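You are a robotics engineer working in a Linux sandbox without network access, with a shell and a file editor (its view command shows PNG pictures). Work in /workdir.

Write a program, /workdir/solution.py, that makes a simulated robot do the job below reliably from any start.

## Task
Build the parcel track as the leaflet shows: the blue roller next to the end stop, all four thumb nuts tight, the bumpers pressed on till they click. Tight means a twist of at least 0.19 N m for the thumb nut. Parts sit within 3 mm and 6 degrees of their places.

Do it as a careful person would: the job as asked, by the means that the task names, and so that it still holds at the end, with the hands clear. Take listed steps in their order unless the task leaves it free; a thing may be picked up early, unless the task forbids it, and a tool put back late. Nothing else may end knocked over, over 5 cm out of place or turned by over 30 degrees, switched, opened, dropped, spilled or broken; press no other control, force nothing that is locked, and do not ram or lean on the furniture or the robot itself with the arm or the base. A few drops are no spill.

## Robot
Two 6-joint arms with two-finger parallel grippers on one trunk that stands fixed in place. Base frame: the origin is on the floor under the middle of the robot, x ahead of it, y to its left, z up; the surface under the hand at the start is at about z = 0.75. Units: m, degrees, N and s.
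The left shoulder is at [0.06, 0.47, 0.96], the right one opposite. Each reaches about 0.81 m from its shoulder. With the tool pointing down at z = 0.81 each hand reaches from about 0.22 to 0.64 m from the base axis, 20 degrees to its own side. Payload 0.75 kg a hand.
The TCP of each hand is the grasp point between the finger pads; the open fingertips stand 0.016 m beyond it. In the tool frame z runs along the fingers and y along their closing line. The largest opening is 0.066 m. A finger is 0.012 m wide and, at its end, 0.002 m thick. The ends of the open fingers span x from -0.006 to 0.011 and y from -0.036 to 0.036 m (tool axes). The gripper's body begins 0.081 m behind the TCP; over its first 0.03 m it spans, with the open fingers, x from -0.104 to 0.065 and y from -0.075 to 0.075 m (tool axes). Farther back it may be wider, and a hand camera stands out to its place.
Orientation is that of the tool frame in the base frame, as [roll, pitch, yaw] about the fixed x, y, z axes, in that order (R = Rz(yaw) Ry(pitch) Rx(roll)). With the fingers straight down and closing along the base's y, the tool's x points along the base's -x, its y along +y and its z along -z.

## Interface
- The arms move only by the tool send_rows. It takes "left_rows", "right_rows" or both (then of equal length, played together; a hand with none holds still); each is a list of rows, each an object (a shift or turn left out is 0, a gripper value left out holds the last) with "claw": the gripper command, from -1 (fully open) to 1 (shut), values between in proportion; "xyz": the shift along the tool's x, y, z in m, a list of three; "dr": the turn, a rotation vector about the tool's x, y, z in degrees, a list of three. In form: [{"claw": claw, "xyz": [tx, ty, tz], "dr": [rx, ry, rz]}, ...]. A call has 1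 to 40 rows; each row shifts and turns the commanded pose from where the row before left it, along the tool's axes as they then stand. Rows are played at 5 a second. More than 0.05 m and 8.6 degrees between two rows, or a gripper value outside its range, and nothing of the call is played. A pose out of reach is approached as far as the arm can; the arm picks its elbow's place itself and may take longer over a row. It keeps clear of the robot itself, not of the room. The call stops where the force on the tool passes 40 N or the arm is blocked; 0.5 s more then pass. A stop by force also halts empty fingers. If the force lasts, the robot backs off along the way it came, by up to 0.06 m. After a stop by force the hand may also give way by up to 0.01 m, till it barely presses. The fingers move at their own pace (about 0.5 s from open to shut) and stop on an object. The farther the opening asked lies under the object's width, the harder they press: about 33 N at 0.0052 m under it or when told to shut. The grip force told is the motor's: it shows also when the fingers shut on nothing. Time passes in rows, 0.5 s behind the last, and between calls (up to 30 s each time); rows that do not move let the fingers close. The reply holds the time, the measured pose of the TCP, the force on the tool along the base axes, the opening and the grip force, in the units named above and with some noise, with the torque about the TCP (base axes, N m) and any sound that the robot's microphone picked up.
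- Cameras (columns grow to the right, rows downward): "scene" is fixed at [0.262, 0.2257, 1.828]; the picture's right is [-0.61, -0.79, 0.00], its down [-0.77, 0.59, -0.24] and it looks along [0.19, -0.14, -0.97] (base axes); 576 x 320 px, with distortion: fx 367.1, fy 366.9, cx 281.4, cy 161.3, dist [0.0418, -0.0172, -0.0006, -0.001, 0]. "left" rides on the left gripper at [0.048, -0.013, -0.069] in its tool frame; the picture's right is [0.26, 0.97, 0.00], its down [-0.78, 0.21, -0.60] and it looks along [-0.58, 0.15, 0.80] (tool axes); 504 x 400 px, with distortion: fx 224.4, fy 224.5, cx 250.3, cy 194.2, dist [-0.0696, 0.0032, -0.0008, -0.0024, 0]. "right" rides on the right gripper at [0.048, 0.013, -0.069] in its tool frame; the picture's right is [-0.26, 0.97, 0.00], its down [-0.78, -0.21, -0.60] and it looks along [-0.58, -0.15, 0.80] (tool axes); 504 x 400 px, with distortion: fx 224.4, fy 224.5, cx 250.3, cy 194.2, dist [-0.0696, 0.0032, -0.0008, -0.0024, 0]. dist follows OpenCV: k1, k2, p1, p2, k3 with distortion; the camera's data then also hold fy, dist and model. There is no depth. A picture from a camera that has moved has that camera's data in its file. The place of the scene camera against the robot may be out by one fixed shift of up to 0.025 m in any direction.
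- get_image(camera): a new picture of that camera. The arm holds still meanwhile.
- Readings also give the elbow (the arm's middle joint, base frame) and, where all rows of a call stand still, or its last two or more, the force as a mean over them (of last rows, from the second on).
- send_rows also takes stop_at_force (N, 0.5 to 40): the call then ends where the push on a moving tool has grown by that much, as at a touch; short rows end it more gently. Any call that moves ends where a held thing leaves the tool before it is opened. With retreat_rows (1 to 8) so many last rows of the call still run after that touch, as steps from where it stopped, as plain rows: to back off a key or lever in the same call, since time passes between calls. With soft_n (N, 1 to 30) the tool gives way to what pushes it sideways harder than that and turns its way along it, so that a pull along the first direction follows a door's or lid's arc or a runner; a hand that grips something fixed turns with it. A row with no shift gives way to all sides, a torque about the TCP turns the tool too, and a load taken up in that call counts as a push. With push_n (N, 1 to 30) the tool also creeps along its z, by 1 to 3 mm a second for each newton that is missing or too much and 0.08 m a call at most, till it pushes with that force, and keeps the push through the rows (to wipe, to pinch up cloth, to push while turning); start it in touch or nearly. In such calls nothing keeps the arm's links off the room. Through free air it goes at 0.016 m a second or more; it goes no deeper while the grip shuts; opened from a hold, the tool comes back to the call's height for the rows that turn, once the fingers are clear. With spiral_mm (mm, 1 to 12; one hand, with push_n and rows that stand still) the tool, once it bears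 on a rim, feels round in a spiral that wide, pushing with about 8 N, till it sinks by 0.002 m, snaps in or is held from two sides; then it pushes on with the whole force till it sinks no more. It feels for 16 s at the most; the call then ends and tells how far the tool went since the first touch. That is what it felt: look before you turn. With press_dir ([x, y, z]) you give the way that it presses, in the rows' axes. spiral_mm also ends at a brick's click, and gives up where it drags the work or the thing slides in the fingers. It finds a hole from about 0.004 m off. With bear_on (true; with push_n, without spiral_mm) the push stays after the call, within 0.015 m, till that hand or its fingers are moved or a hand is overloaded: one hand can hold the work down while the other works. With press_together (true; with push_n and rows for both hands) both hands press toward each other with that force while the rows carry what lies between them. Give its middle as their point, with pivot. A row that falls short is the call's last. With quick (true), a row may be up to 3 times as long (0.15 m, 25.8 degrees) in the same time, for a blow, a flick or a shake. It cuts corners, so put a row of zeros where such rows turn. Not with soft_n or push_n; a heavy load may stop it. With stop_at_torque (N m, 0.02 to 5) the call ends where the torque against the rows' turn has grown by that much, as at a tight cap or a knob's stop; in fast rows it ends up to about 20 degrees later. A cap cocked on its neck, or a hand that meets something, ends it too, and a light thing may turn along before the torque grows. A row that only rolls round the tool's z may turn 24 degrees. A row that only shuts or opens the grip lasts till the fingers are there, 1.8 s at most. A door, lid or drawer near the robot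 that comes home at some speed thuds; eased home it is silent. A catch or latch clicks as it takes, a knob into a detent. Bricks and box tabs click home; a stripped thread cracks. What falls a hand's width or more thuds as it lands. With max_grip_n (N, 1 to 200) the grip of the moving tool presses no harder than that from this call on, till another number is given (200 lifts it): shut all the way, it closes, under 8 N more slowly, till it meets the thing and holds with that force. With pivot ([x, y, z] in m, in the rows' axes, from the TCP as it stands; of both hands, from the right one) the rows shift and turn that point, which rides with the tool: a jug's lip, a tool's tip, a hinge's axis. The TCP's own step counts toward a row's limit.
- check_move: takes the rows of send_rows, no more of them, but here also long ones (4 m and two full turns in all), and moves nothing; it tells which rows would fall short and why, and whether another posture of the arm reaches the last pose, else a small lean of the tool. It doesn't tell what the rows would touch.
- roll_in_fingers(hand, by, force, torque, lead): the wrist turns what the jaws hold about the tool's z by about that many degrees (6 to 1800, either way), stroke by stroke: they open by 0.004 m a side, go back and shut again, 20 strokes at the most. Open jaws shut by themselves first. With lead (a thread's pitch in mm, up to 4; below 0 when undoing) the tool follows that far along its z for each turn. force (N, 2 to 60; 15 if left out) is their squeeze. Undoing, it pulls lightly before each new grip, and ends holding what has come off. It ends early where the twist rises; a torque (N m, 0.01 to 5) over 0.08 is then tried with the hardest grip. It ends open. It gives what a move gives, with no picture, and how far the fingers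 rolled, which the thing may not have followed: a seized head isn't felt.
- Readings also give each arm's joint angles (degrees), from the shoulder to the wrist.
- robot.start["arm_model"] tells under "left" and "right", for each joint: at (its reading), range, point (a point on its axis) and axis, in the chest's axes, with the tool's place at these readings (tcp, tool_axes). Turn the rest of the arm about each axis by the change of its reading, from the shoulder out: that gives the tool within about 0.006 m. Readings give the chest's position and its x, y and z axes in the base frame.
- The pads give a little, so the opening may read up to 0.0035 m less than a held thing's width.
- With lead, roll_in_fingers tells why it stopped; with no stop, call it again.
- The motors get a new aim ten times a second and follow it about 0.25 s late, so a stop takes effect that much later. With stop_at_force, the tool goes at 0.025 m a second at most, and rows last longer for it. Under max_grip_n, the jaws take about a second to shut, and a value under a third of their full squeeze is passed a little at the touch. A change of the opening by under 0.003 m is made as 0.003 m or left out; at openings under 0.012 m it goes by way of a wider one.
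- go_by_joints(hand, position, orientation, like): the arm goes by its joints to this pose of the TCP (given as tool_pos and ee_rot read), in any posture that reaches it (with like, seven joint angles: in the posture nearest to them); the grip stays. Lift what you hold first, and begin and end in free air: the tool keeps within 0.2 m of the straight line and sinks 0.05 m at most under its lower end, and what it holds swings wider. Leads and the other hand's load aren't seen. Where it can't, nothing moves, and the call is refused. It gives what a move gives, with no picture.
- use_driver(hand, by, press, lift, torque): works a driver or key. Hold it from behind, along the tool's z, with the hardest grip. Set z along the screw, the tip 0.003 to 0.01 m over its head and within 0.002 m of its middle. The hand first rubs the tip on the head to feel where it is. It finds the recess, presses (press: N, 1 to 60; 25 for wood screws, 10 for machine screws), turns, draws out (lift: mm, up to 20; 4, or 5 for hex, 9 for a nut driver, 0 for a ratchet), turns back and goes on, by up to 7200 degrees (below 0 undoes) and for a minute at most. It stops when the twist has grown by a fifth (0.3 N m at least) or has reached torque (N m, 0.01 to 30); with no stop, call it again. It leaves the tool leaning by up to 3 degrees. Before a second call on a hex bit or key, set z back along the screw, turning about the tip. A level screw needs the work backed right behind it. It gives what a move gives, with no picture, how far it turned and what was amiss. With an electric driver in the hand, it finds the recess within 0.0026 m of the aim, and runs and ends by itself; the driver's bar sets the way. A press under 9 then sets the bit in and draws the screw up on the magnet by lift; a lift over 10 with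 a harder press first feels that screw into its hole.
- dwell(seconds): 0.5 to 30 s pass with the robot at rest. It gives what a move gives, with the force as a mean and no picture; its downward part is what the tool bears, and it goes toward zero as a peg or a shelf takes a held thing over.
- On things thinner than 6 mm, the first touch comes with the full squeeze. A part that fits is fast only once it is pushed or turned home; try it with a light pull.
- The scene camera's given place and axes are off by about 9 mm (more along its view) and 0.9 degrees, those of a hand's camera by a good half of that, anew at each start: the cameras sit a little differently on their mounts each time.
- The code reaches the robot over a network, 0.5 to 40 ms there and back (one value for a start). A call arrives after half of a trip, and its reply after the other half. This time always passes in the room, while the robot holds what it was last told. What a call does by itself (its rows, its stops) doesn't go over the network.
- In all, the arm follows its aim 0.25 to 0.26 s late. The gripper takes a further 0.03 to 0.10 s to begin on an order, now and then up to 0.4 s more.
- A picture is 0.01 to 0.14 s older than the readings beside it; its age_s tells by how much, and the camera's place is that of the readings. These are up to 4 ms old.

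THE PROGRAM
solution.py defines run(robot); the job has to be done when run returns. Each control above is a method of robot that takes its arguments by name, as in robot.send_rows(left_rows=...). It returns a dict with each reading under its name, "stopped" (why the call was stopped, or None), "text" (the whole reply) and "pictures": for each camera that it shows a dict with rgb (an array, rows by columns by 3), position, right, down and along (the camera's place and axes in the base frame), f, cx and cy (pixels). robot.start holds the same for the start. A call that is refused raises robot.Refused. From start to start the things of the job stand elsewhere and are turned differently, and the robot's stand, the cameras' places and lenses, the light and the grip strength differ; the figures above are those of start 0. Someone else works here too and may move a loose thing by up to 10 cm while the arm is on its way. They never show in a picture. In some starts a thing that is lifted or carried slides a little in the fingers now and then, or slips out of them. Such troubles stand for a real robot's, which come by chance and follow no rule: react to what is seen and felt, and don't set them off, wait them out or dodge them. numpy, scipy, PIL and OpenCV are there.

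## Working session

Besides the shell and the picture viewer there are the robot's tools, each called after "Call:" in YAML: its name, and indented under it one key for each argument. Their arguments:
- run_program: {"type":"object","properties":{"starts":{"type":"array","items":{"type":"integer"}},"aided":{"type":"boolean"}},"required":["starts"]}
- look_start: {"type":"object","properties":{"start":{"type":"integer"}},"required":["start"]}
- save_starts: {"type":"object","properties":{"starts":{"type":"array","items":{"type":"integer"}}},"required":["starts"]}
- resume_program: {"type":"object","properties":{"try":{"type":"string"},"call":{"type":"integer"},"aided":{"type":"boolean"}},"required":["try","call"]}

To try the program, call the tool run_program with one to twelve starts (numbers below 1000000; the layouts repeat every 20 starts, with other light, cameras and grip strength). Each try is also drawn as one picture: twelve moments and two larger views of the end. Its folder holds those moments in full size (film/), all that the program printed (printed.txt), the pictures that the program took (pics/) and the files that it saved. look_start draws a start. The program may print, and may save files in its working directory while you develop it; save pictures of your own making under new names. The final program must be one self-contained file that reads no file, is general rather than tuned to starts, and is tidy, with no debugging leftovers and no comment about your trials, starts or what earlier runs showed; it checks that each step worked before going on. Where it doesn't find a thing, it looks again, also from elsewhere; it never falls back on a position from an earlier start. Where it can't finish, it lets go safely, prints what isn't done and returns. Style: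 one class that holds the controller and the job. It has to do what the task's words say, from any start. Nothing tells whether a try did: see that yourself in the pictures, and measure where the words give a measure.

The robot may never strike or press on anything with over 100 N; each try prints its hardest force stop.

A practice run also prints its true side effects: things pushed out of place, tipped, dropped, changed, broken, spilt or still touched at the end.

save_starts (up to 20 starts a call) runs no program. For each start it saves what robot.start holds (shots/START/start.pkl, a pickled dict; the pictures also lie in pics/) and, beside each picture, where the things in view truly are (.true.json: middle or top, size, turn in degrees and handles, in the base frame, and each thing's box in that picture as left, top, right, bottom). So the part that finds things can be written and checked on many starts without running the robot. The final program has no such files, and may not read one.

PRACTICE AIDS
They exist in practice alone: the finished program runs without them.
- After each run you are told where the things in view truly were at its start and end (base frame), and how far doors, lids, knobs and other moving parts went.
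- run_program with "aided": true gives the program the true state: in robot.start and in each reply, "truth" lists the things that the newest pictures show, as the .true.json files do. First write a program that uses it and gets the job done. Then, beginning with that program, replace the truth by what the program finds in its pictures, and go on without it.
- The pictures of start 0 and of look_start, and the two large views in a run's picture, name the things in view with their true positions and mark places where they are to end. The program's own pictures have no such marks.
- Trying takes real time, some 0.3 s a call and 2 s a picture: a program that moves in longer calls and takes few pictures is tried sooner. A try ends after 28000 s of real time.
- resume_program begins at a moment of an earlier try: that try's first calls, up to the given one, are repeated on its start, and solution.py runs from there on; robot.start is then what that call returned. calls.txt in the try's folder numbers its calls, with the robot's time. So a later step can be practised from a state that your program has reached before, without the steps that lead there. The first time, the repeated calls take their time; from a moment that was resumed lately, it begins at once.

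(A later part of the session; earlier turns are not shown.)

```bash
cd /workdir && sed -n 251,490p src/f_job.py
```

```text
            R = turn(EZ, yaw + 90 * SIDE[giver] * np.sign(grip[0, 3])) @ turn(EX, roll)
            H = pose((self.where("frame")[0, 3] - x, y, MAT_TOP + height), R)
            base = 15 * height + abs(yaw) / 30 + abs(y) * 7 + 3 * (H @ grip)[2, 1] ** 2
            if base < best[0] and not self.intrusion(relief, carry(H, surface)).any():
                base += self.effort(giver, H @ grip, relief, 0.05)
                for cost, S in spins:
                    cost += base + 3 * (H @ S @ G)[2, 1] ** 2
                    if cost < best[0]:
                        best = min(best, (cost + self.effort(other(giver), H @ S @ G, relief, 0.05), H, S),
                                   key=cheapest)
        return best

    def hand_over(self, giver, taker, name, G):
        """Pass a long part from hand to hand, low over the mat; G is the taker's grasp."""
        body = self.bodies[name]
        grip = inverse(body["pose"])
        cost, H, S = self.meeting(giver, name, grip, G)
        if H is None:
            raise RuntimeError(f"the hands cannot meet to pass {name} on")
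        self.travel(giver, H @ grip)
        self.look(giver, name)
        body["pose"] = body["pose"] @ S
        hover = self.where(name) @ G @ pose((0, 0, -0.04))
        self.travel(taker, pose((0, 0.07 * SIDE[taker], 0)) @ hover, claw=-1)
        self.glide(taker, hover, 0.015)
        if not self.look(taker, name):
            self.glide(taker, pose((0, 0.07 * SIDE[taker], 0)) @ hover, 0.015)
            raise RuntimeError(f"{name} does not show in the other hand")
        self.grip(taker, name, G, -G[:3, 2])
        self.jaws(giver, self.opening[giver] + 0.018)
        self.held[giver] = None
        self.attach(taker, name)
        self.glide(giver, self.where(giver) @ pose((0, 0, -0.035)))
        self.glide(giver, pose((0, 0.07 * SIDE[giver], 0.01)) @ self.where(giver), 0.02)
        self.park(giver)

    def fetch(self, name, goal, hands=HANDS):
        """Get a part into a hand that can bring it to the goal, and tell which that is."""
        kind, here = self.bodies[name]["kind"], self.lying(name)
        direct = {hand: self.plan(hand, name, [here, goal]) for hand in hands}
        hand = min(hands, key=lambda h: direct[h][0])
        ways = [(direct[hand][0], hand, None)]
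        if direct[hand][0] > 4 and KINDS[kind]["spins"] is not EZ:
            for giver, taker in (HANDS, HANDS[::-1]):
                first = self.plan(giver, name, [here], passing=True)
                for roll in (0, 43) if kind == "guide" and first[1] is not None else (0,):
                    second = self.plan(taker, name, [goal], passing=True, roll=roll)
                    cost = first[0] / 2 + second[0] + roll / 15
                    if cost < min(ways, key=cheapest)[0]:
                        cost += self.meeting(giver, name, first[1], second[1])[0] / 3
                        ways.append((cost, taker, (giver, first, second)))
        cost, hand, passing = min(ways, key=cheapest)
        if not np.isfinite(cost):
            raise RuntimeError(f"neither hand can bring {name} to its place")
        picker, first = passing[:2] if passing else (hand, direct[hand])
        self.park(other(picker))
        self.pick(picker, name, *first[1:])
        if passing:
            self.hand_over(picker, hand, name, passing[2][1])
        return hand

    def attach(self, hand, name):
        """The fingers have shut on a part, which centres it and squares it to them."""
        tool = self.where(hand)
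        local = inverse(tool) @ self.where(name)
        along = self.axis(name) @ tool[:3, :3]
        square = Rotation.align_vectors([along * (1, 0, 1)], [along])[0].as_matrix()
        local = pose(local[:3, 3] * (1, 0, 1), square @ local[:3, :3])
        self.put(name, hand, tool @ local, (1.2, 0.4, 1.2), (0.8, 2, 0.8), tool[:3, :3])
        self.held[hand] = name

    def release(self, hand, name, parent, T):
        """Let go of a part that is to come to rest at T, and draw back."""
        kind, G = self.bodies[name]["kind"], inverse(self.bodies[name]["pose"])
        up = unit(np.cross(self.where(name)[:3, 0], self.where(hand)[:3, 1])) if KINDS[kind]["spins"] is not EZ else EZ
        self.relax(hand)
        self.jaws(hand, self.room(kind, G))
        self.held[hand] = None
        self.put(name, parent, T, 1.5, 1.2)
        self.glide(hand, pose(0.035 * up * np.sign(up[2])) @ self.where(hand), 0.006)

    def line_up(self, hand, name, seat, entry, U=None):
        """Bring a held part just over its seat; returns the tool's pose for a shift of the part from that seat.

        The other hand's camera comes to watch a long part from the side."""
        body = self.bodies[name]
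        for relief in (self.relief(), self.relief() - 0.004, None):
            if U is None:
                U = self.stance(hand, body["kind"], self.where("frame") @ seat, inverse(body["pose"]), relief)[1]
        if U is None:
            raise RuntimeError(f"the {hand} hand cannot bring {name} to its place")
        turned = inverse(self.where("frame")) @ U

        def over(height, aside=(0, 0)):
            return self.where("frame") @ pose((*aside, height)) @ turned @ inverse(body["pose"])

        self.travel(hand, over(entry + 0.016))
        if KINDS[body["kind"]]["spins"] is not EZ:
            self.face(other(hand), self.landmark(other(hand), name, seat), 0.17, self.axis(name))
        self.frame_seen = False
        for attempt in range(3):
            self.watch(hand, name)
            if self.miss(hand, over(entry + 0.006)) < 0.002:
                break
            if not attempt:
                self.settle(hand, over(entry + 0.013), 0.003, 1)
            self.glide(hand, over(entry + 0.006), 0.005)
            self.settle(hand, over(entry + 0.006))
        if not self.frame_seen:
            raise RuntimeError("the frame is not where it was")
        return over

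    def landmark(self, hand, name, seat):
        """The point to look at when a part goes into its seat: its middle or, of a guide, the hand's own end."""
        own_end = SIDE[hand] * STUD_Y * (self.bodies[name]["kind"] == "guide")
        return carry(self.where("frame"), seat[:3, 3] + (0, own_end, 0.01))

    def watch(self, hand, name, touched=False):
        """Look how a held part sits in the fingers and over the frame; a touch may have turned it in them."""
        if not self.holds(hand, name):
            raise RuntimeError(f"{name} has slipped out of the {hand} hand")
        body, attended = self.bodies[name], not self.at_home(other(hand))
        if touched or attended:
            swing = lever(body["pose"][:3, 3] - (0, 0, 0.011))
            play = spread((1, 0, 0.7) if attended else (0.3, 0, 0.3), (0, 2 if touched else 1, 0))
            self.cov[body["span"], body["span"]] += swing @ play @ swing.T
        from_aside = attended and self.look(other(hand), name)
        self.look(hand, name, wary=not from_aside)

    def ends_over(self, name, seat):
        """Where a part's two ends are from the middle of its seat, in the frame's axes."""
        return carry(inverse(self.where("frame")) @ self.where(name), self.ends(name)) - seat[:3, 3]

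    def height_over(self, name, seat):
        return self.ends_over(name, seat)[:, 2].max()

    def lower(self, hand, name, seat, over, height, aside):
        """Whether a held part goes down to a height over its seat."""
        self.glide(hand, over(height - 0.0045, aside), 0.004, free=False)
        self.watch(hand, name, touched=True)
        return self.height_over(name, seat) < height

    def thread(self, hand, name, seat, entry, heights):
        """Lower a held part into its seat by stages. Where it lands on the rim, lift it and try a little aside;
        a part that spans the rails also gives way to the rail on which one end has caught."""
        over, shift = self.line_up(hand, name, seat, entry), 0.0
        body = self.bodies[name]
        spans, lie = body["kind"] in ("steel", "blue", "stop"), self.axis(name) @ self.where(hand)[:3, :3]
        for attempt in range(14):
            aside = beside(attempt) * (0.3 if spans else 1, 1) + (shift, 0)
            self.settle(hand, over(entry + 0.004, aside), 0.001)
            if all(self.lower(hand, name, seat, over, height, aside * (height == heights[0])) for height in heights):
                return
            low, high = sorted(self.ends_over(name, seat), key=lambda end: end[2])
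            if spans and high[2] > low[2] + 0.003:
                shift = np.clip(shift - 0.0011 * np.sign(high[0]), -0.003, 0.003)
            self.glide(hand, raised(self.where(hand), entry + 0.004 - (low[2] + high[2]) / 2), 0.005, free=False)
            if self.axis(name) @ self.where(hand)[:3, :3] @ lie < np.cos(np.radians(20)):
                raise RuntimeError(f"{name} has turned in the fingers")
            self.glide(hand, over(entry + 0.008), 0.005)
            self.watch(hand, name, touched=True)
        raise RuntimeError(f"{name} does not go into its place")

    def sits(self, name, seat):
        """Whether both ends of a part are at their places in a seat."""
        ends = carry(inverse(seat) @ inverse(self.where("frame")) @ self.where(name), self.ends(name))
        if KINDS[self.bodies[name]["kind"]]["spins"] is EZ:
            return np.linalg.norm(ends.mean(0)) < 0.004
        return (np.abs(np.abs(ends) - np.abs(self.ends(name))) < (0.004, 0.003, 0.0027)).all()

    def confirm(self, hand, name, seat):
        """See that a part sits in its seat, if need be from other sides too."""
        if not self.at_home(other(hand)):
            hand = other(hand)
        poses, seated = [], self.where("frame") @ seat
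        for attempt in range(3):
            if attempt:
                self.park(other(hand))
                T = self.face(hand, self.landmark(hand, name, seat), 0.15, self.axis(name), poses)
                poses += [] if T is None else [T]
            view = self.picture(hand)
            self.measure(view, "frame")
            self.put(name, "frame", self.where("frame") @ seat, 1.0, 0.6)
            if self.measure(view, name, 0.45, ASKEW):
                seated = self.where(name)
                if self.sits(name, seat):
                    self.put(name, "frame", self.where("frame") @ seat, 1.0, 0.6)
                    self.bodies[name]["fitted"] = True
                    return
        self.put(name, "frame", seated, 3, 2)
        raise RuntimeError(f"{name} does not sit in its place")

    def free_spots(self, name, relief):
        """Where a part can be laid down: where it came from or, but for the end stop, on the mat before the frame."""
        body = self.bodies[name]
        shape, spots = KINDS[body["kind"]], [body["rest"]] if "rest" in body else []
        if body["kind"] == "stop":
            return spots
        half = shape["size"][2] / 2
        footprint = skin(shape["solids"], 0.005) * (1, 1, 0) + (0, 0, 0.0125 - half)
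        spots += [self.where("bench") @ pose((x, y, MAT_TOP - RAIL_TOP + half), turn(EZ, 90))
                  for x in np.arange(-0.131, -0.22, -0.021) for y in np.arange(-0.24, 0.25, 0.04)]
        return [T for T in spots if not self.intrusion(relief, carry(T, footprint)).any()]

    def set_down(self, hand, name, next_grasp=None):
        """Lay a held part on a free spot, which suits the (hand, grasp) that is to take it next. Where its grasp
        won't do for that, it falls the last millimetres, or lands on one end and swings level in the fingers."""
        body, relief, best = self.bodies[name], self.relief(), (np.inf, None, None)
        kind, spots = body["kind"], self.free_spots(name, relief)
        tilts = [] if self.round(name) else [(0.002, tilt) for tilt in (-12, 12, -24, 24, -36, 36)]
        for drop, tilt in [(0, 0), (0.006, 0), *tilts, (0.012, 0), (0.02, 0)]:
            swing = motion(np.r_[0, 0, 0, np.radians(tilt) * EY], (0, 0, 0.011))
            for T in spots:
                cost, U = self.stance(hand, kind, raised(T, drop), inverse(body["pose"]) @ swing, relief)
                if next_grasp and cost < best[0]:
                    cost += min(99, self.stance(next_grasp[0], kind, T, next_grasp[1], relief)[0])
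                best = min(best, (cost, U, T), key=cheapest)
            if best[1] is not None:
                break
        _, U, T = best
        if U is None:
            raise RuntimeError(f"there is no room to put {name} down")
        above = 0.03 + 0.7 * KINDS[kind]["size"][0] * np.sin(np.radians(abs(tilt)))
        self.travel(hand, raised(U, above) @ inverse(body["pose"]) @ swing)
        for attempt in range(8):
            self.watch(hand, name, touched=bool(attempt))
            low = pose((*3 * beside(attempt), -0.002)) @ U @ inverse(body["pose"]) @ swing
            self.settle(hand, raised(low, above), 0.002, 2)
            self.glide(hand, low, 0.004, free=False)
            if self.where(hand)[2, 3] < low[2, 3] + 0.007 or tilt or attempt == 7:
                break
            self.glide(hand, raised(low, above), 0.006)
        body["pose"] = inverse(swing) @ body["pose"]
        self.release(hand, name, None, pose(np.r_[self.where(name)[:2, 3], T[2, 3]], U[:3, :3]))
        self.look(hand, name)
```

```bash
cd /workdir && cat src/g_nuts.py src/g_zflow.py src/x_dev.py e12.py e14.py
```

```text
    # ------------------------------------------------------------ nuts and bumpers

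    def take(self, hand, name, G):
        """Pick up a small part with grasp G. Where it lies badly for that, move it to a better spot first."""
        kind = self.bodies[name]["kind"]
        cost, U = self.stance(hand, kind, self.lying(name), G, self.relief([name]))
        if cost > 5:
            plans = {mover: self.plan(mover, name, [self.lying(name)]) for mover in HANDS}
            mover = min(HANDS, key=lambda h: plans[h][0])
            if plans[mover][1] is None:
                raise RuntimeError(f"neither hand can get at {name}")
            self.park(other(mover))
            self.pick(mover, name, *plans[mover][1:])
            self.set_down(mover, name, (hand, G))
            cost, U = self.stance(hand, kind, self.lying(name), G, self.relief([name]))
        if U is None:
            raise RuntimeError(f"the {hand} hand cannot get at {name}")
        self.park(other(hand))
        self.pick(hand, name, G, U)

    def arc(self, hand, centre, G, relief):
        """The best clockwise stroke that grasp G can make about an upright axis: its cost, its first and last
        heading, and those of its easiest stretch."""
        headings, best = np.arange(0, -720, -2.5), (np.inf, 0, 0)
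        costs = [min(1e6, self.effort(hand, pose(centre, turn(EZ, a)) @ G, relief, self.room("nut")))
                 for a in headings[:144]]
        sums = np.cumsum(np.r_[0, costs, costs])

        def means(steps):
            return (sums[steps + 1:] - sums[:-steps - 1]) / (steps + 1)

        for steps in range(5, 61):
            first = means(steps)[:144].argmin()
            if means(steps)[first] < 1e3:
                best = min(best, (60 / steps + means(steps)[first] / 4, first, steps))
        cost, first, steps = best
        fewer = min(steps, 18)
        easy = first + means(fewer)[first:first + steps - fewer + 1].argmin()
        return cost, headings[[first, first + steps]], headings[[easy, easy + fewer]]

    def spanner(self, name, seat):
        """The hand and the grasp that turn a nut on its stud best."""
        centre, relief = carry(self.where("frame"), seat[:3, 3]), self.relief([name])
        cost, hand, G = min(((cost / 3 + self.arc(hand, centre, G, relief)[0], hand, G)
                             for hand in HANDS for cost, G in self.grasps("nut")), key=cheapest)
        if not np.isfinite(cost):
            raise RuntimeError(f"neither hand can turn {name} on its stud")
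        return hand, G

    def heading(self, hand, G, near):
        """The heading, as near to a given one as whole turns allow, that the hand gives a nut held with grasp G."""
        R = self.where(hand)[:3, :3] @ G[:3, :3].T
        return near + (np.degrees(np.arctan2(R[1, 0], R[0, 0])) - near + 180) % 360 - 180

    def swing(self, hand, centre, G, last, free=True, opening=None):
        """Take the tool round an upright axis to a heading, once the fingers have an opening.
        Tells how far it went clockwise."""
        first = self.heading(hand, G, last)
        path = [self.reach(hand, pose(centre, turn(EZ, heading)) @ G, 0.006)
                for heading in np.linspace(first, last, int(abs(last - first) / 7.9) + 2)[1:]]
        if opening is None:
            self.drive(hand, path, free)
        else:
            self.drive(hand, path, free, claw_for(opening), pause=2)
        return first - self.heading(hand, G, last)

    def twist(self, hand):
        """The clockwise twist about the upright that the hand exerts, joint friction included."""
        return self.last[hand + "_torque"][2]

    def start_nut(self, hand, name, seat):
        """Set a held nut on its stud and turn it till a light pull shows that the thread has taken."""
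        body = self.bodies[name]
        centre = carry(self.where("frame"), seat[:3, 3])
        cost, _, (first, last) = self.arc(hand, centre + THREAD * EZ, inverse(body["pose"]), self.relief())
        if not np.isfinite(cost):
            raise RuntimeError(f"{name} sits badly in the fingers")
        over = self.line_up(hand, name, seat, NUT_ENTRY, pose(centre, turn(EZ, first)))
        for attempt in range(12):
            G = inverse(body["pose"])
            axis = (over(THREAD, beside(attempt)) @ body["pose"])[:3, 3]
            self.settle(hand, over(NUT_ENTRY + 0.004, beside(attempt)))
            self.glide(hand, over(THREAD - 0.003, beside(attempt)), 0.003, free=False)
            body.update(turned=self.swing(hand, axis - 0.003 * EZ, G, last, free=False), running=None)
            if not self.comes_up(hand) and self.holds(hand, name):
                self.relax(hand)
                self.jaws(hand, self.room("nut"))
                self.held[hand] = None
                return self.put(name, "frame", self.where("frame") @ raised(seat, THREAD), (0.3, 0.3, 0.5), 0.3)
            self.glide(hand, raised(self.where(hand), 0.007), 0.004)
            self.swing(hand, axis + (NUT_ENTRY + 0.005 - THREAD) * EZ, G, first)
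            self.watch(hand, name, touched=True)
        raise RuntimeError(f"{name} does not take on its stud")

    def screw(self, hand, name, seat, G):
        """Turn a started nut down stroke by stroke, till the twist has grown well beyond what is asked for.

        The last strokes are made in short steps, whose twists are held against that of the freely running nut.
        Where the strokes drag the frame, the hand leans a little the other way."""
        body, beyond, origin = self.bodies[name], 0, self.where(name)[:3, 3]
        _, wide, easy = self.arc(hand, carry(self.where("frame"), seat[:3, 3]), G, self.relief([name]))
        for _ in range(250):
            left = 360 * THREAD / PITCH - body["turned"]
            self.put(name, "frame", self.where("frame") @ raised(seat, max(0, PITCH * left / 360)), (0.3, 0.3, 0.6), 0.3)
            if beyond > 0.12 or left < -900:
                break
            probing = left < (70 if body["running"] is not None else 600)
            first, last = easy if probing else wide
            self.swing(hand, self.where(name)[:3, 3], G, first, opening=self.room("nut"))
            self.jostle()
            self.look(hand, name, wary=False)
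            centre, twists = self.where(name)[:3, 3], []
            self.settle(hand, pose(centre, turn(EZ, first)) @ G, 0.0015, 2)
            centre = centre + np.clip(0.5 * (origin - centre), -0.002, 0.002) * (1, 1, 0)
            steps = max(3, int(np.ceil((first - last) / 7.5)))
            for heading in np.linspace(first, last, steps + 1)[1:] if probing else [max(last, first - left + 55)]:
                body["turned"] += self.swing(hand, centre, G, heading, free=False, opening=None if twists else 0)
                if not self.holds(hand, name):
                    raise RuntimeError(f"{name} is not between the fingers")
                twists.append(self.twist(hand))
                if probing and body["running"] is not None:
                    beyond += max(0, twists[-1] - body["running"] - TIGHT)
                if beyond > 0.12:
                    break
            if probing and body["running"] is None:
                body["running"] = np.percentile(twists, 75)
        self.jaws(hand, self.room("nut"))
        self.glide(hand, raised(self.where(hand), 0.03), 0.006)
        if beyond <= 0.12:
            raise RuntimeError(f"{name} does not get tight")

    def fit_nut(self, name, seat):
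        hand, G = self.spanner(name, seat)
        if self.bodies[name]["parent"] == "frame":
            heading = self.arc(hand, carry(self.where("frame"), seat[:3, 3]), G, self.relief([name]))[2][0]
            self.seize(hand, name, G, pose(self.where(name)[:3, 3], turn(EZ, heading)))
        else:
            self.take(hand, name, G)
            self.start_nut(hand, name, seat)
        self.screw(hand, name, seat, G)
        self.confirm(hand, name, seat)

    def fit_bumper(self, name, seat):
        goal = self.where("frame") @ seat
        plans = {hand: self.plan(hand, name, [goal]) for hand in HANDS}
        hand = min(HANDS, key=lambda h: plans[h][0])
        _, G, U = plans[hand]
        if G is None:
            raise RuntimeError(f"neither hand can bring {name} to its peg")
        if self.bodies[name]["parent"] == "frame":
            self.seize(hand, name, G, pose(self.where(name)[:3, 3], U[:3, :3]))
            self.attach(hand, name)
        else:
            self.take(hand, name, G)
            self.heard = ""
            self.thread(hand, name, seat, PEG_TOP, [PEG_TOP - 0.0035])
        for newtons in (10, 16, 21, 25, 28, 31, 33, 35, 35, None):
            if "snap" in self.heard or "click" in self.heard:
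                break
            if newtons is None:
                raise RuntimeError(f"{name} does not click")
            self.press(hand, newtons)
        self.release(hand, name, "frame", self.where("frame") @ seat)
        self.confirm(hand, name, seat)

    # ------------------------------------------------------------ the job

    def fit_long(self, name, seat):
        """Put a roller, the end stop or a guide into its seat; a guide slides down its studs by itself."""
        kind = self.bodies[name]["kind"]
        entry = dict(stop=STOP_DEPTH, guide=STUD_TOP).get(kind, ROLLER_ENTRY)
        drop = 0 if kind != "guide" else 0.014 if seat[0, 3] > 0 else 0.004
        hand = self.fetch(name, self.where("frame") @ raised(seat, drop))
        heights = [entry - drop - 0.004, 0.0035]
        self.thread(hand, name, raised(seat, drop), entry - drop, heights[heights[0] < 0.006:])
        self.release(hand, name, "frame", self.where("frame") @ seat)
        self.confirm(hand, name, seat)
        self.park(other(hand))

    def steps(self):
        """The kinds of parts with their seats, in the leaflet's order."""
        slots = [pose((0, y, -0.008)) for y in SLOT_Y]
        if not self.parts("steel"):
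            self.seek("steel")
        roller = self.parts("steel")[0]
        near = sum(self.plan("left", roller, [self.where("frame") @ slot])[0] < 3.5 for slot in slots[:6])
        return ([("steel", slot) for slot in slots[:near][::-1] + slots[near:6]]
                + [("blue", slots[6]), ("stop", pose((0, STOP_Y, 0.031 - STOP_DEPTH)))]
                + [("guide", pose((x, 0, 0.007), turn(EZ, 90))) for x in (RAIL_X, -RAIL_X)]
                + [("nut", pose((x, y, 0.023))) for y in (-STUD_Y, STUD_Y) for x in (RAIL_X, -RAIL_X)]
                + [("bumper", pose((x, PEG_Y, 0.011))) for x in (RAIL_X, -RAIL_X)])

    def loose(self, *kinds):
        return [name for name in self.parts(*kinds) if not self.bodies[name]["fitted"]]

    def fit(self, kind, seat, attempt):
        """One try at filling a seat; a part that was left unfinished on the frame comes first."""
        for hand in HANDS:
            if self.adrift[hand]:
                self.park(hand)
        if not self.loose(kind):
            self.seek(kind)
        middle = carry(self.where("frame"), (RAIL_X if kind == "guide" else -0.15, 0, 0))
        names = sorted(self.loose(kind), key=lambda name: np.linalg.norm(self.where(name)[:3, 3] - middle))
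        name = next((name for name in names if self.bodies[name]["parent"]), names[attempt % len(names)])
        dict(nut=self.fit_nut, bumper=self.fit_bumper).get(kind, self.fit_long)(name, seat)
        self.jostle()

    def accomplish(self, kind, seat):
        for attempt in range(7):
            try:
                if attempt:
                    self.let_go()
                    self.survey()
                return self.fit(kind, seat, attempt)
            except (RuntimeError, self.robot.Refused) as trouble:
                reason = str(trouble)
        raise RuntimeError(reason)

    def let_go(self):
        """Put down what the hands hold, or leave it where it sticks, and take them out of the way."""
        for hand in sorted(HANDS, key=lambda h: self.held[h] is not None):
            name, low = self.held[hand], self.where(hand)[2, 3] < RAIL_TOP + 0.08
            self.relax(hand)
            if not name or not self.holds(hand, name):
                if name:
                    self.held[hand], self.bodies[name]["lost"] = None, True
                self.jaws(hand, self.opening[hand] + 0.01)
            elif low and self.round(name) and not self.comes_up(hand):
                self.release(hand, name, "frame", pose(self.where(name)[:3, 3]))
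                low = False
            if low:
                self.glide(hand, raised(self.where(hand), 0.035), 0.006)
            if self.held[hand]:
                self.set_down(hand, name)
            self.park(hand)

    def survey(self):
        """Find the frame and the parts on the mat anew, from above."""
        for hand in HANDS:
            self.park(hand)
        for name in self.loose():
            self.bodies[name]["lost"] = self.bodies[name]["parent"] is None
        view = self.picture("scene")
        if not self.measure(view, "frame", 0.3, SHOVE):
            self.find_frame()
        self.spot(view)

    def seek(self, kind):
        """Look for a missing part from above, and then all over the mat with the hand cameras."""
        self.survey()
        for x, y in itertools.product((-0.18, 0), (-0.33, 0.33, -0.11, 0.11)):
            if not self.loose(kind):
                hand, target = HANDS[y < 0], carry(self.where("bench"), (x, y, MAT_TOP - RAIL_TOP))
                self.park(other(hand))
                self.face(hand, target, 0.24)
                self.spot(self.picture(hand), [kind], np.add.outer(target[:2], (-0.13, 0.13)))
        if not self.loose(kind):
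            raise RuntimeError(f"no {kind} is to be found")

    def build(self):
        try:
            self.prepare()
            for kind, seat in self.steps():
                self.accomplish(kind, seat)
        except (RuntimeError, self.robot.Refused) as trouble:
            print(f"Stopped: {trouble}.")
        try:
            self.let_go()
        except (RuntimeError, self.robot.Refused) as trouble:
            print(f"The hands are not clear: {trouble}.")
        for kind, shape in KINDS.items():
            missing = shape["count"] - len(self.parts(kind)) + len(self.loose(kind))
            if missing:
                print(f"Not fitted: {missing} x {shape['title']}.")
import pickle,time
np.set_printoptions(precision=4,suppress=True,linewidth=170)
NAMES={'steel roller':'steel','brake roller':'blue','side guide':'guide','thumb nut':'nut','entry bumper':'bumper','end stop':'stop'}
STD='clock,tool_pos,ee_rot,contact_force,torque,opening,gripper_force,joint angles,elbow,chest position,chest axes,truth,mean force,right joints allow a turn about the tool\'s z of,left joints allow a turn about the tool\'s z of,'.split(',')
def mmdeg(d): return '[%s|%s]'%(' '.join('%.1f'%(x*1e3) for x in d[:3]),' '.join('%.1f'%np.degrees(x) for x in d[3:]))
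class Dev(ParcelTrack):
    def __init__(s,robot,state=None):
        s.n=0;s.truth=[];s.moves=[];s.sends=[];s.logf=open('log.txt','w');s.calls=0
        class R:
            start=robot.start;Refused=robot.Refused
            def __getattr__(_,k):
                def f(**kw):
                    r=getattr(robot,k)(**kw);s.calls+=1;s.truth=r.get('truth',s.truth)
                    if k=='get_image': s.raw=r['pictures'][kw['camera']]
                    else:
                        ex=[l for l in r['text'].split('\n') if l.split(':')[0].replace('left_','').replace('right_','') not in STD]
                        if ex or r['stopped']: s.log('  TEXT',k,ex,r['stopped'])
                    return r
                return f
        if state: s.adrift=dict.fromkeys(HANDS,False);s.frame_seen=False;s.__dict__.update(state);s.robot=R();s.moves=[];s.sends=[]
        else: super().__init__(R())
    def checkpoint(s,tag):
        d={k:v for k,v in s.__dict__.items() if k not in('robot','logf','moves','sends','raw')};d['last']={k:v for k,v in s.last.items() if k!='pictures'}
        pickle.dump(d,open('ck_%s.pkl'%tag,'wb'));s.log('CHECKPOINT',tag)
    def believe(s,hand,aim):
        if hand in s.aim: s.log('  BELIEVE',hand,np.round(np.degrees(aim-s.aim[hand]),1))
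        super().believe(hand,aim)
    def log(s,*a): print('%d %.0f'%(s.calls,s.last['clock']),*a,file=s.logf,flush=True)
    def picture(s,eye):
        v=super().picture(eye);s.n+=1;v['n']=s.n
        im=(255*(v['rgb']/np.percentile(v['rgb'],99)).clip(0,1)**.7).astype(np.uint8)[:,:,::-1]
        v['im']=cv2.resize(im,None,fx=2,fy=2,interpolation=cv2.INTER_CUBIC);s.flush(v)
        pickle.dump(dict(raw=s.raw,eye=eye,truth=s.truth,state={k:getattr(s,k) for k in('q','opening','held','mount','aim')},cov=s.cov.astype(np.float32),bodies={k:{a:b for a,b in d.items() if a!='solids'} for k,d in s.bodies.items()}),open('v%03d.pkl'%s.n,'wb'))
        return v
    def flush(s,v): cv2.imwrite('v%03d.jpg'%v['n'],v['im'] if v['name'][0]=='s' else v['im'][::-1,::-1])
    def err(s,name):
        k=s.bodies[name].get('kind');p=s.where(name)[:3,3]
        c=[np.array(t['centre']) for t in s.truth if NAMES.get(t['name'])==k]
        return np.round((p-min(c,key=lambda c:np.linalg.norm(c-p)))*1e3,1) if c else ''
    def tru(s,name):
        k=s.bodies[name].get('kind');p=s.where(name)[:3,3];c=[t for t in s.truth if NAMES.get(t['name'])==k]
        return {a:b for a,b in min(c,key=lambda t:np.linalg.norm(np.array(t['centre'])-p)).items() if a not in('box','name','size')} if c else None
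    def measure(s,v,name,*a,**k):
        t=time.process_time();r=super().measure(v,name,*a,**k);f=v['fit']
        s.log('  v%03d'%v['n'],v['name'][0],name,'ok' if r else 'NO','%.2f'%f['share'],f['count'],mmdeg(f['twist']),'far %.1f'%f.get('far',0),'SHIFTED' if v['shifted'] else '',s.err(name) if 'kind' in s.bodies[name] else '','%.1fs'%(time.process_time()-t))
        for p,g in zip(f.get('pixels',[]),f.get('good',[])): cv2.circle(v['im'],tuple(np.round(((p+.5)*2-.5)*16).astype(int)),18,((0,255,0) if name=='frame' else (255,255,0)) if g else (0,0,255),-1,cv2.LINE_AA,4)
        s.flush(v);return r
    def drive(s,hand,path,free=True,claw=None,pause=0):
        q0=s.q[hand];way=s.lead(hand,path)[1];super().drive(hand,path,free,claw,pause)
        s.moves.append((hand,q0,path[-1],s.aim[hand],s.q[hand],way,len(path),free,s.held[hand],s.last[hand+'_contact_force']))
        s.log('    drive',hand[0],len(path),mmdeg(difference(s.where(hand),s.tool_at(hand,path[-1]))),np.round(np.degrees(s.q[hand]-path[-1]),2),way.astype(int),'F',s.last[hand+'_contact_force'])
    def send(s,hand,aims,claws=None,free=True):
        q0=s.q[hand];a0=s.aim[hand];super().send(hand,aims,claws,free)
        s.sends.append(dict(hand=hand,q0=q0,a0=a0,aims=aims,q=s.q[hand],F=s.last[hand+'_contact_force'],T=s.last[hand+'_torque'],t=s.last['clock'],call=s.calls,held=s.held[hand],op=s.opening[hand]))
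    def fit(s,kind,seat,attempt):
        if not attempt: s.k=getattr(s,'k',0)+1
        s.log('STEP',s.k,kind,seat[:3,3],attempt)
        try: super().fit(kind,seat,attempt)
        except RuntimeError as e:
            import traceback;s.log('FAIL',s.k,kind,e,[f.name for f in traceback.extract_tb(e.__traceback__) if f.name not in('f','fit')]);s.fails=getattr(s,'fails',0)+1
            if s.fails>7: raise SystemError('too many')
            raise
        s.checkpoint('%02d'%s.k)
    def let_go(s):
        try: super().let_go()
        except RuntimeError as e:
            import traceback;s.log('FAIL','let_go',e,[f.name for f in traceback.extract_tb(e.__traceback__) if f.name not in('f','fit')]);raise
    def twist(s,hand):
        r=super().twist(hand);n=[n for n in s.parts('nut') if 'turned' in s.bodies[n] and np.linalg.norm(s.where(n)[:3,3]-s.where(hand)[:3,3])<.04]
        s.log('    tw %.2f'%r,'turned %.0f'%s.bodies[n[0]]['turned'] if n else '',s.last[hand+'_torque'],s.last[hand+'_contact_force'],s.opening[hand]);return r
    def look(s,eye,name,wary=True):
        r=super().look(eye,name,wary)
        if 'turned' in s.bodies[name] and s.bodies[name]['parent']=='frame': s.log('    NUT',s.tru(name),'%.0f'%s.bodies[name]['turned'],'at',np.round(s.where(name)[:3,3],4))
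        return r
    def dump(s):
        pickle.dump(s.sends,open('sends.pkl','wb'))
        pickle.dump(s.moves,open('moves.pkl','wb'))
        for h in HANDS: s.log(h,'offset',np.round(np.degrees(s.bodies[h]['offset']),2),'base',mmdeg(difference(s.where(h+' base'),shoulder(h))),'mount',mmdeg(difference(s.bodies[h+' camera']['pose'],s.mount[h])))
        if 'frame' in s.bodies: s.log('frame',mmdeg(difference(s.where('frame'),np.eye(4))))
def traced(n):
    def f(s,*a,**k):
        s.log('>',n,*[x for x in a if isinstance(x,(str,float,int))]);r=getattr(ParcelTrack,n)(s,*a,**k)
        if n=='plan' and r[1] is not None: s.log('  plan %.1f'%r[0],'grasp',np.round(r[1][:3,3]*1e3),'tool z',np.round((r[2]@r[1])[:3,2],2),'q',np.round(np.degrees(s.solve(a[0],r[2]@r[1]))))
        if n in('jaws','press','relax'): s.log('    op',s.opening[a[0]],s.last[a[0]+'_gripper_force'],'F',s.last[a[0]+'_contact_force'],s.last[a[0]+'_torque'],'at',np.round(s.where(a[0])[:3,3],4))
        if n in('height_over','misfit'): s.log('    '+n+' %.1f'%(r*1e3))
        if n=='face': s.log('    face',a[0],*(('dist %.0f'%(1e3*np.linalg.norm(carry(r,s.mount[a[0]][:3,3])-a[1])),np.round(r[:3,:3]@LINE_OF_SIGHT,2),np.round(np.degrees(s.q[a[0]]))) if r is not None else ('NONE',)))
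        if n=='sits': s.log('    sits',r,np.round(1e3*(np.abs(carry(inverse(a[1])@inverse(s.where('frame'))@s.where(a[0]),s.ends(a[0])))-np.abs(s.ends(a[0]))).ravel(),1))
        if n=='spanner': s.log('  spanner',r[0],'lean %.1f'%np.degrees(np.arccos(-r[1][2,2])),r[1][:3,3],*s.arc(r[0],carry(s.where('frame'),a[1][:3,3]),r[1],s.relief([a[0]])))
        if n.startswith('fit_'): s.log('DONE',a[0],s.tru(a[0]))
        return r
    setattr(Dev,n,f)
for n in 'fetch grip find_fingers find_frame learn_arm spot plan pick insert thread line_up release jaws press relax park height_over travel hand_over fit_long fit_nut fit_bumper screw start_nut take spanner sits confirm face survey seek seize comes_up set_down'.split():
    if hasattr(ParcelTrack,n): traced(n)
def run(robot):
    import base64,zlib
    s=Dev(robot,pickle.loads(zlib.decompress(base64.b64decode(STATE))) if 'STATE' in globals() else None)
    try: experiment(s)
    except Exception:
        import traceback;print(traceback.format_exc().splitlines()[-1]);s.log(traceback.format_exc())
    s.dump()
def experiment(s):
    if not hasattr(s,'todo'): s.prepare();s.todo=s.steps();s.checkpoint('00')
    for kind,seat in s.todo[getattr(s,'k',0):]: s.accomplish(kind,seat)
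    for h in HANDS: s.park(h)
    s.picture('scene');print('all done')
def experiment(s):
    k=s.k
    for kind,seat in s.todo[k:k+4]: s.accomplish(kind,seat)
    print('done')
```

```bash
cd /workdir && cat t73.py; echo ------; cat t68.py; echo -----; cat t74.py; echo ----; cat dev3.py; echo ----; cat fake.py; cat ed.py
```

```text
# score statistics of the part search
from dev3 import *
from t47 import FR
S=json.load(open('spots.json'));out=[]
CUES=dict(steel=(.08,.25,1))
part=int(sys.argv[1]);kinds=sys.argv[2:] or list(KINDS)
S=[o for o in S if o[3]<=2 or o[0][-3:] in('108','119','112') or o[0][-11:] in('024_start64','024_start75','024_start83')]
for r,n,e,k in S[part::2]:
    s,v=load('%s/v%03d.pkl'%(r,n));cam=s.where(v['name']);above=v['name'][0]=='s';st=int(r.split('start')[1])
    for p in s.parts():
        if not s.bodies[p].get('fitted',s.bodies[p]['parent']): s.bodies[p]['lost']=True
    off=s.where('frame')[:3,3]-np.r_[FR[st%20],RAIL_TOP]
    v['blind']=v['robot']|silhouette(v,cam,s.things(),1);B=s.where('bench')
    xs,ys=B[:2,3:]+np.add(MAT,(.005,-.005))
    if not above:
        ray=cam[:3,:3]@s.mount[v['name'][:-7]][:3,:3].T@LINE_OF_SIGHT;t=cam[:3,3]+ray*(MAT_TOP-cam[2,3])/ray[2]
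        xs,ys=np.clip(t[0]+np.array([-.15,.15]),*xs),np.clip(t[1]+np.array([-.15,.15]),*ys)
    for kind in kinds:
        sh=KINDS[kind];h=MAT_TOP+sh['size'][2]/2;yaws=[0] if sh['spins'] is EZ else range(0,180,5 if kind=='guide' else 10)
        cuts=np.linspace(*ys,5 if above else 3)
        hits=sorted([x for stp in zip(cuts,cuts[1:]) for x in search(v,cam,sh['solids'],h,(xs,stp),yaws,.0025,B,CUES.get(kind,(1,1,1)))],key=cheapest,reverse=True)
        tr=[np.array(t['centre'])+off for t in s.truth if NAMES.get(t['name'])==kind and abs(t['centre'][2]-h)<.004];tr=[c for c in tr if inside(c,(xs,ys))]
        for c in tr:
            m=[(sc,T) for sc,T in hits if np.linalg.norm((T[:3,3]-c)[:2])<.025];px=project(v,carry(inverse(cam),c))
            out.append((r[5:],n,above,kind,1,m[0][0] if m else 0,m[0][1] if m else None,c,bool(within(v,px)) and not sample(v['blind'],px[None,None])[0,0]))
        alltr=[(np.array(t['centre'])+off,t) for t in s.truth if NAMES.get(t['name'])==kind]
        f=[(sc,T) for sc,T in hits if not s.taken(kind,T) and all(np.linalg.norm((T[:3,3]-c)[:2])>max(.025,sh['size'][0]*.6) for c,t in alltr)]
        if f: out.append((r[5:],n,above,kind,0,*f[0],None,True))
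pickle.dump(out,open('/tmp/sp%d.pkl'%part,'wb'))
------
import sys,re
from dev3 import *
for r in sys.argv[1:]:
    r='runs/'+r
    n=[re.search(r'v(\d+) s (stop|guide)',l) for l in open(r+'/log.txt')];n=[m[1] for m in n if m][0]
    s,v=load(r+'/v%s.pkl'%n);s.mirages=[];t=time.time();s.spot(v);out=[]
    for name in s.parts():
        k=s.bodies[name]['kind'];p=s.where(name)[:3,3];c=[np.array(t['centre']) for t in s.truth if NAMES.get(t['name'])==k]
        e=min(np.linalg.norm((p-x)[:2]) for x in c)*1e3 if c else -1
        out.append('%s:%.0f'%(k[:2],e))
    print(r,len(s.parts()),'%.0fs'%(time.time()-t),*out,flush=True)
-----
import pickle,numpy as np
o=sum((pickle.load(open('/tmp/sp%d.pkl'%k,'rb')) for k in (0,1)),[])
for kind in sorted({x[3] for x in o}):
  for ab in (True,False):
    t=sorted([x for x in o if x[3]==kind and x[2]==ab and x[4] and x[8]],key=lambda x:x[5]);f=sorted([x for x in o if x[3]==kind and x[2]==ab and not x[4]],key=lambda x:-x[5])
    e=np.array([np.linalg.norm((x[6][:3,3]-x[7])[:2])*1e3 for x in t if x[5]>.5])
    d=lambda x:'%.2f(%s:%d)'%(x[5],x[0].replace('_start','_')[1:],x[1])
    if t: print(kind,'scene' if ab else 'hand',len(t),'true pct',np.percentile([x[5] for x in t],[5,20,50]).round(2),'err',np.percentile(e,[50,95,100]).round(1),'\n    low',*map(d,t[:5]))
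    print('    false',*map(d,f[:6]))
----
# rebuild the controller state of a dumped picture, offline
import pickle,json,glob,sys,time,os
src=''.join(open(f'/workdir/src/{f}.py').read() for f in ('a_geom','c_vision','b_arm','d_parts','e_core','f_job'))
for f in sorted(glob.glob('/workdir/src/g_*.py')): src+=open(f).read()
exec(src)
from dev2 import tile,bright,NAMES
np.set_printoptions(precision=4,suppress=True,linewidth=170)
def mmdeg(d): return '[%s|%s]'%(' '.join('%.1f'%(x*1e3) for x in d[:3]),' '.join('%.1f'%np.degrees(x) for x in d[3:]))
def load(f):
    d=pickle.load(open(f,'rb'));s=ParcelTrack.__new__(ParcelTrack)
    s.__dict__.update(d['state']);s.cov=d['cov'].astype(float);s.bodies=d['bodies'];s.truth=d['truth'];s.frame_seen=0
    if 'bench' not in s.bodies: s.add('bench',None,s.where('frame'),np.zeros((6,6)))
    s.bodies['bench']['solids']=bench_solids()
    for k,b in s.bodies.items():
        if k=='frame': b['solids']=frame_solids()
        elif 'kind' in b: b['solids']=KINDS[b['kind']]['solids']
    class R:
        def get_image(_,camera): return dict(pictures={camera:d['raw']})
    s.robot=R();v=s.picture(d['eye']);return s,v
def overlay(v,fit,im=None,sc=2):
    if im is None: im=bright(v,sc)
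    for p,g in zip(fit.get('pixels',[]),fit.get('good',[])): cv2.circle(im,tuple(np.round(((p+.5)*sc-.5)*16).astype(int)),16,(255,255,0) if g else (0,0,255),-1,cv2.LINE_AA,4)
    return im
def plot(x,ys,title='',W=380,H=230,vl=(),yr=None,cols=((0,0,255),(0,150,0),(255,0,0),(0,0,0),(200,0,200),(0,160,200))):
    im=np.full((H,W,3),255,np.uint8);ys=np.atleast_2d(ys);lo,hi=yr or (np.nanmin(ys),np.nanmax(ys));x=np.asarray(x)
    X=lambda a:(np.asarray(a)-x.min())/np.ptp(x)*(W-1);Y=lambda a:H-5-(a-lo)/(hi-lo+1e-12)*(H-25)
    for a in vl: cv2.line(im,(int(X(a)),0),(int(X(a)),H),(190,190,190))
    for y,c in zip(ys,cols): cv2.polylines(im,[np.round(np.c_[X(x),Y(y)]*16).astype(np.int32)],False,c,1,cv2.LINE_AA,4)
    cv2.putText(im,'%s  y %.3g..%.3g'%(title,lo,hi),(3,13),0,.42,(0,0,0));cv2.rectangle(im,(0,0),(W-1,H-1),(0,0,0));return im
----
# offline smoke test: kinematic robot, start pictures
import pickle,os,sys
exec(open('/workdir/solution.py').read())
from dev2 import truth
class Fake:
    Refused=KeyboardInterrupt
    def __init__(s,n):
        s.start=pickle.load(open(f'/workdir/shots/{n}/start.pkl','rb'));s.d=dict(s.start);s.T={h:ParcelTrack.reading(s.start,h) for h in HANDS};s.t=0
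    def rep(s):
        for h in HANDS:
            a=joints_for(inverse(shoulder(h))@s.T[h]);q=a+friction_band(a).mean(0);T=shoulder(h)@chain(q)[0]
            s.d[h+'_tool_pos']=T[:3,3];s.d[h+'_ee_rot']=Rotation.from_matrix(T[:3,:3]).as_euler('xyz',degrees=True);s.d[h+'_joint angles']=np.insert(np.degrees(q)*SENSE[h],2,0)
        s.d['clock']=s.t;return dict(s.d)
    def go_by_joints(s,hand,position,orientation,like): s.T[hand]=pose(position,Rotation.from_euler('xyz',orientation,degrees=True).as_matrix());return s.rep()
    def send_rows(s,**k):
        for h in HANDS:
            for r in k.get(h+'_rows',[]):
                assert np.linalg.norm(r['xyz'])<.05 and np.linalg.norm(r['dr'])<8.6
                s.T[h]=s.T[h]@pose(r['xyz'],Rotation.from_rotvec(r['dr'],degrees=True).as_matrix());s.d[h+'_opening']=.033*(1-r['claw']);s.t+=.2
        s.t+=.5;return s.rep()
    def get_image(s,camera): return s.start
def setup(n,F=None):
    os.makedirs('/tmp/fk',exist_ok=True);os.chdir('/tmp/fk');s=Dev(Fake(n));th,F0=truth(n);F=F0 if F is None else np.r_[F,RAIL_TOP]
    for h in HANDS: s.jump(h,s.solve(h,s.home(h)))
    s.put('frame',None,pose(F),1,.1);s.bodies['bench']['pose']=pose(F)
    for k,c,y in th: s.enter(k,pose(c+F-F0,turn(EZ,y+(0 if k=='guide' else 90))))
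    return s
def stub(s):
    s.look=lambda *a,**k:setattr(s,'frame_seen',True) or 1;s.holds=lambda *a:True;s.prepare=lambda:None;s.height_over=lambda *a:0;s.picture=lambda e:None;s.checkpoint=lambda t:0
    g=s.glide
    def glide(h,T,*a,**k):
        if abs(T[2,3]-s.where(h)[2,3]-.005)>1e-9: g(h,T,*a,**k)
    s.glide=glide
    def press(*a): s.heard+='click'
    s.press=press;s.confirm=lambda h,n,seat:s.bodies[n].update(fitted=True)
    s.twist=lambda h:.4*any(s.bodies[n].get('turned',0)>2170 and np.linalg.norm(s.where(n)[:3,3]-s.where(h)[:3,3])<.04 for n in s.parts('nut'))
if __name__=='__main__':
  for n in sys.argv[1:]:
    s=setup(int(n));stub(s);s.logf=open('/tmp/fk/log%s.txt'%n,'w');s.survey=s.let_go=lambda *a:1/0
    t=time.time()
    try: s.todo=s.steps();experiment(s)
    except Exception as e:
        import traceback;print(traceback.format_exc()[-900:] if not isinstance(e,ZeroDivisionError) else 'failed step %d'%s.k)
    print(n,'cpu %.0f'%(time.time()-t),'sim %.0f'%s.last['clock'],s.calls,flush=True)
def sub(f,a,b):
    f='/workdir/'+f;s=open(f).read();assert s.count(a)==1,(f,a,s.count(a));open(f,'w').write(s.replace(a,b))
def repl(f,start,end,new):
    f='/workdir/'+f;s=open(f).read();assert s.count(start)==1,(start,s.count(start));i=s.index(start);j=s.index(end,i+1) if end else len(s);open(f,'w').write(s[:i]+new+s[j:])
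```

```bash
cd /workdir && cat t77.py; cat lg.sh; for n in 100 109 112; do grep -A60 "STEP 15" runs/025_start$n/log.txt >/dev/null; awk '/STEP 15/,0' runs/025_start$n/log.txt | grep -E "height_over [0-9-]|    op .*at|TEXT|> press|> release|DONE|  plan" | awk '/height_over/{f=1} f' | cut -c1-150 | grep -v "> press" | head -16; echo; done
```

```text
import re,glob,sys
for r in sorted(sum((glob.glob('runs/%s_start*'%a) for a in sys.argv[1:]),[])):
    cur=None
    for l in open(r+'/log.txt'):
        w=l.split()
        if len(w)<4: continue
        if w[2]=='>' and w[3]=='fit_bumper': cur=[];pr=False;h=''
        elif cur is not None:
            if 'height_over' in l and w[2]!='>': h=w[3]
            if w[2]=='>' and w[3]=='press': pr=True;hand=w[4][0]
            elif 'snap' in l: cur.append('SNAP')
            elif w[2]=='op' and pr:
                m=re.search(r'op (\S+) (\S+) F \[(.*?)\].*at \[(.*?)\]',l);cur.append('%.0f@%.1f'%(float(m[3].split(',')[2]),float(m[4].split()[2])*1e3-800));pr=False;g=m[2]
            elif w[2] in('DONE','FAIL') : print(r[5:].replace('_start','_'),hand,'g',g,'h',h,*cur);cur=None
#!/bin/bash
# lg.sh run from to : compact log between call numbers
awk -v a=$2 -v b=$3 '$1+0>=a && $1+0<=b' runs/$1/log.txt | grep -vE "> (plan|travel|height_over|jaws|relax|park)" | sed -E 's/ \[[-0-9. ]+\] \[[-01 ]+\] F/ F/; s/ +/ /g; s/ [0-9.]+s$//' | cut -c1-${4:-150}
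828 1819     height_over 7.9
829 1821     op 0.0264 33.5 F [6.5, -3.2, 5.7] [0.05, 0.03, -0.02] at [0.6356 0.2477 0.8316]
830 1822     op 0.0264 33.2 F [6.9, -2.6, 17.3] [-0.01, 0.2, -0.02] at [0.6358 0.2476 0.8297]
831 1822   TEXT send_rows ['heard: snap'] None
831 1824     op 0.0264 33.5 F [-7.8, 1.1, 19.7] [0.13, -0.17, 0.01] at [0.6361 0.2473 0.8289]
831 1824 > release left bumper 1 frame
832 1824     op 0.0264 33.6 F [-0.4, 0.1, -0.2] [0.18, -0.3, 0.04] at [0.6359 0.2472 0.8291]
833 1826     op 0.0394 0.1 F [2.6, 0.3, -1.1] [0.06, -0.1, 0.0] at [0.6358 0.2466 0.8293]
835 1828 DONE bumper 1 {'centre': [0.636, 0.245, 0.815], 'yaw': 25.0, 'tilt': 0, 'foot_top_z': [0.804, 0.826]}
835 1828   plan 0.0 grasp [ 2.  0. 10.] tool z [-0.  0. -1.] q [-28.  35.  84.   0.  61.  34.]
835 1828   plan 0.2 grasp [ 1.  0. 11.] tool z [ 0.16  0.06 -0.98] q [21. 55. 55. -0. 60.  0.]
843 1850     op 0.0394 0.0 F [1.3, 1.1, -1.2] [-0.07, 0.01, 0.02] at [0.2976 0.5599 0.9507]
844 1851     op 0.0493 0.1 F [-0.5, 0.1, -0.8] [-0.01, -0.17, 0.0] at [0.2976 0.5599 0.9507]
845 1852     op 0.0658 0.0 F [-2.2, -0.2, 0.2] [-0.03, -0.18, -0.09] at [ 0.608  -0.3034  0.8397]
846 1853     op 0.0658 0.0 F [-2.8, 0.5, -1.3] [-0.08, -0.16, -0.03] at [ 0.6082 -0.3035  0.8398]
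849 1860   plan 0.0 grasp [ 2.  0. 10.] tool z [-0.  0. -1.] q [-28.  35.  84.   0.  61.  34.]

825 1826     height_over 10.4
826 1828     op 0.027 27.4 F [0.4, -0.7, 3.8] [-0.19, -0.29, 0.03] at [0.5872 0.1933 0.8307]
827 1830     op 0.027 27.2 F [13.7, -7.6, 14.5] [0.02, 0.11, 0.02] at [0.587  0.1936 0.8271]
828 1830   TEXT send_rows ['heard: snap'] None
828 1831     op 0.027 26.7 F [-8.8, 4.6, 22.6] [-0.03, 0.07, 0.04] at [0.5873 0.1935 0.8243]
828 1831 > release left bumper 2 frame
829 1832     op 0.027 26.9 F [8.0, -3.4, 3.0] [0.37, 0.12, 0.02] at [0.5872 0.1933 0.8245]
830 1834     op 0.0389 0.1 F [-3.9, 1.3, -0.2] [-0.02, -0.07, 0.05] at [0.5872 0.1932 0.8247]
832 1836 DONE bumper 2 {'centre': [0.585, 0.194, 0.815], 'yaw': -79.0, 'tilt': 0, 'foot_top_z': [0.804, 0.826]}
832 1836   plan 0.0 grasp [ 2.  0. 10.] tool z [ 0.  0. -1.] q [-37.  32.  89.   1.  59.  23.]
832 1836   plan 0.1 grasp [ 2.  0. 10.] tool z [ 0.  0. -1.] q [ 16.  46.  73.   2.  61. -31.]
839 1853     op 0.0267 27.4 F [4.2, 1.6, 8.0] [-0.09, 0.28, 0.03] at [ 0.5604 -0.3193  0.7779]
843 1866 > release right bumper 1
844 1866     op 0.0267 26.6 F [-4.4, -5.8, 0.0] [0.15, -0.1, 0.01] at [0.2976 0.011  0.7779]
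845 1868     op 0.0389 0.1 F [0.0, 0.2, -0.3] [-0.18, -0.01, 0.04] at [0.2981 0.0117 0.7784]
853 1890     op 0.0261 27.2 F [0.2, 0.5, 5.3] [0.07, 0.15, 0.05] at [0.2991 0.0079 0.7789]

785 1762     height_over 9.8
786 1763     op 0.0266 31.0 F [0.9, -1.2, 5.0] [0.0, 0.16, 0.0] at [0.538  0.1456 0.8274]
787 1763   TEXT send_rows ['heard: snap'] None
787 1765     op 0.0266 30.7 F [7.1, -5.2, 17.8] [0.14, 0.1, 0.0] at [0.5382 0.1458 0.8257]
787 1765 > release left bumper 2 frame
788 1766     op 0.0266 31.3 F [4.0, -3.6, -0.5] [0.03, 0.25, -0.01] at [0.5381 0.1456 0.8259]
789 1767     op 0.0385 0.0 F [-0.3, -0.2, -0.9] [-0.02, 0.17, 0.01] at [0.5386 0.1458 0.8259]
791 1769 DONE bumper 2 {'centre': [0.536, 0.143, 0.815], 'yaw': -125.0, 'tilt': 0, 'foot_top_z': [0.804, 0.826]}
791 1769   plan 0.0 grasp [ 2.  0. 10.] tool z [-0.  0. -1.] q [-43.  31.  91.  -6.  58.  31.]
791 1769   plan 1.4 grasp [-3.  0. 11.] tool z [ 0.29  0.49 -0.82] q [64. 59. 44. -5. 40.  4.]
791 1769   plan 0.1 grasp [ 2.  0. 10.] tool z [ 0.  0. -1.] q [ 15.  37.  91.  -2.  51. -38.]
797 1785     op 0.0259 31.3 F [-1.1, -0.1, 6.0] [-0.04, 0.16, -0.05] at [ 0.5125 -0.3563  0.7805]
801 1798 > release right bumper 1
802 1799     op 0.0259 31.0 F [1.5, 4.5, -2.3] [0.18, -0.09, 0.02] at [0.2714 0.0451 0.7813]
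803 1800     op 0.0389 0.1 F [2.7, 8.6, -2.4] [-0.15, 0.12, -0.04] at [0.2712 0.0444 0.7805]
813 1824     op 0.0266 31.2 F [1.7, -1.6, 8.0] [0.34, -0.04, -0.09] at [0.2698 0.042  0.7791]
```

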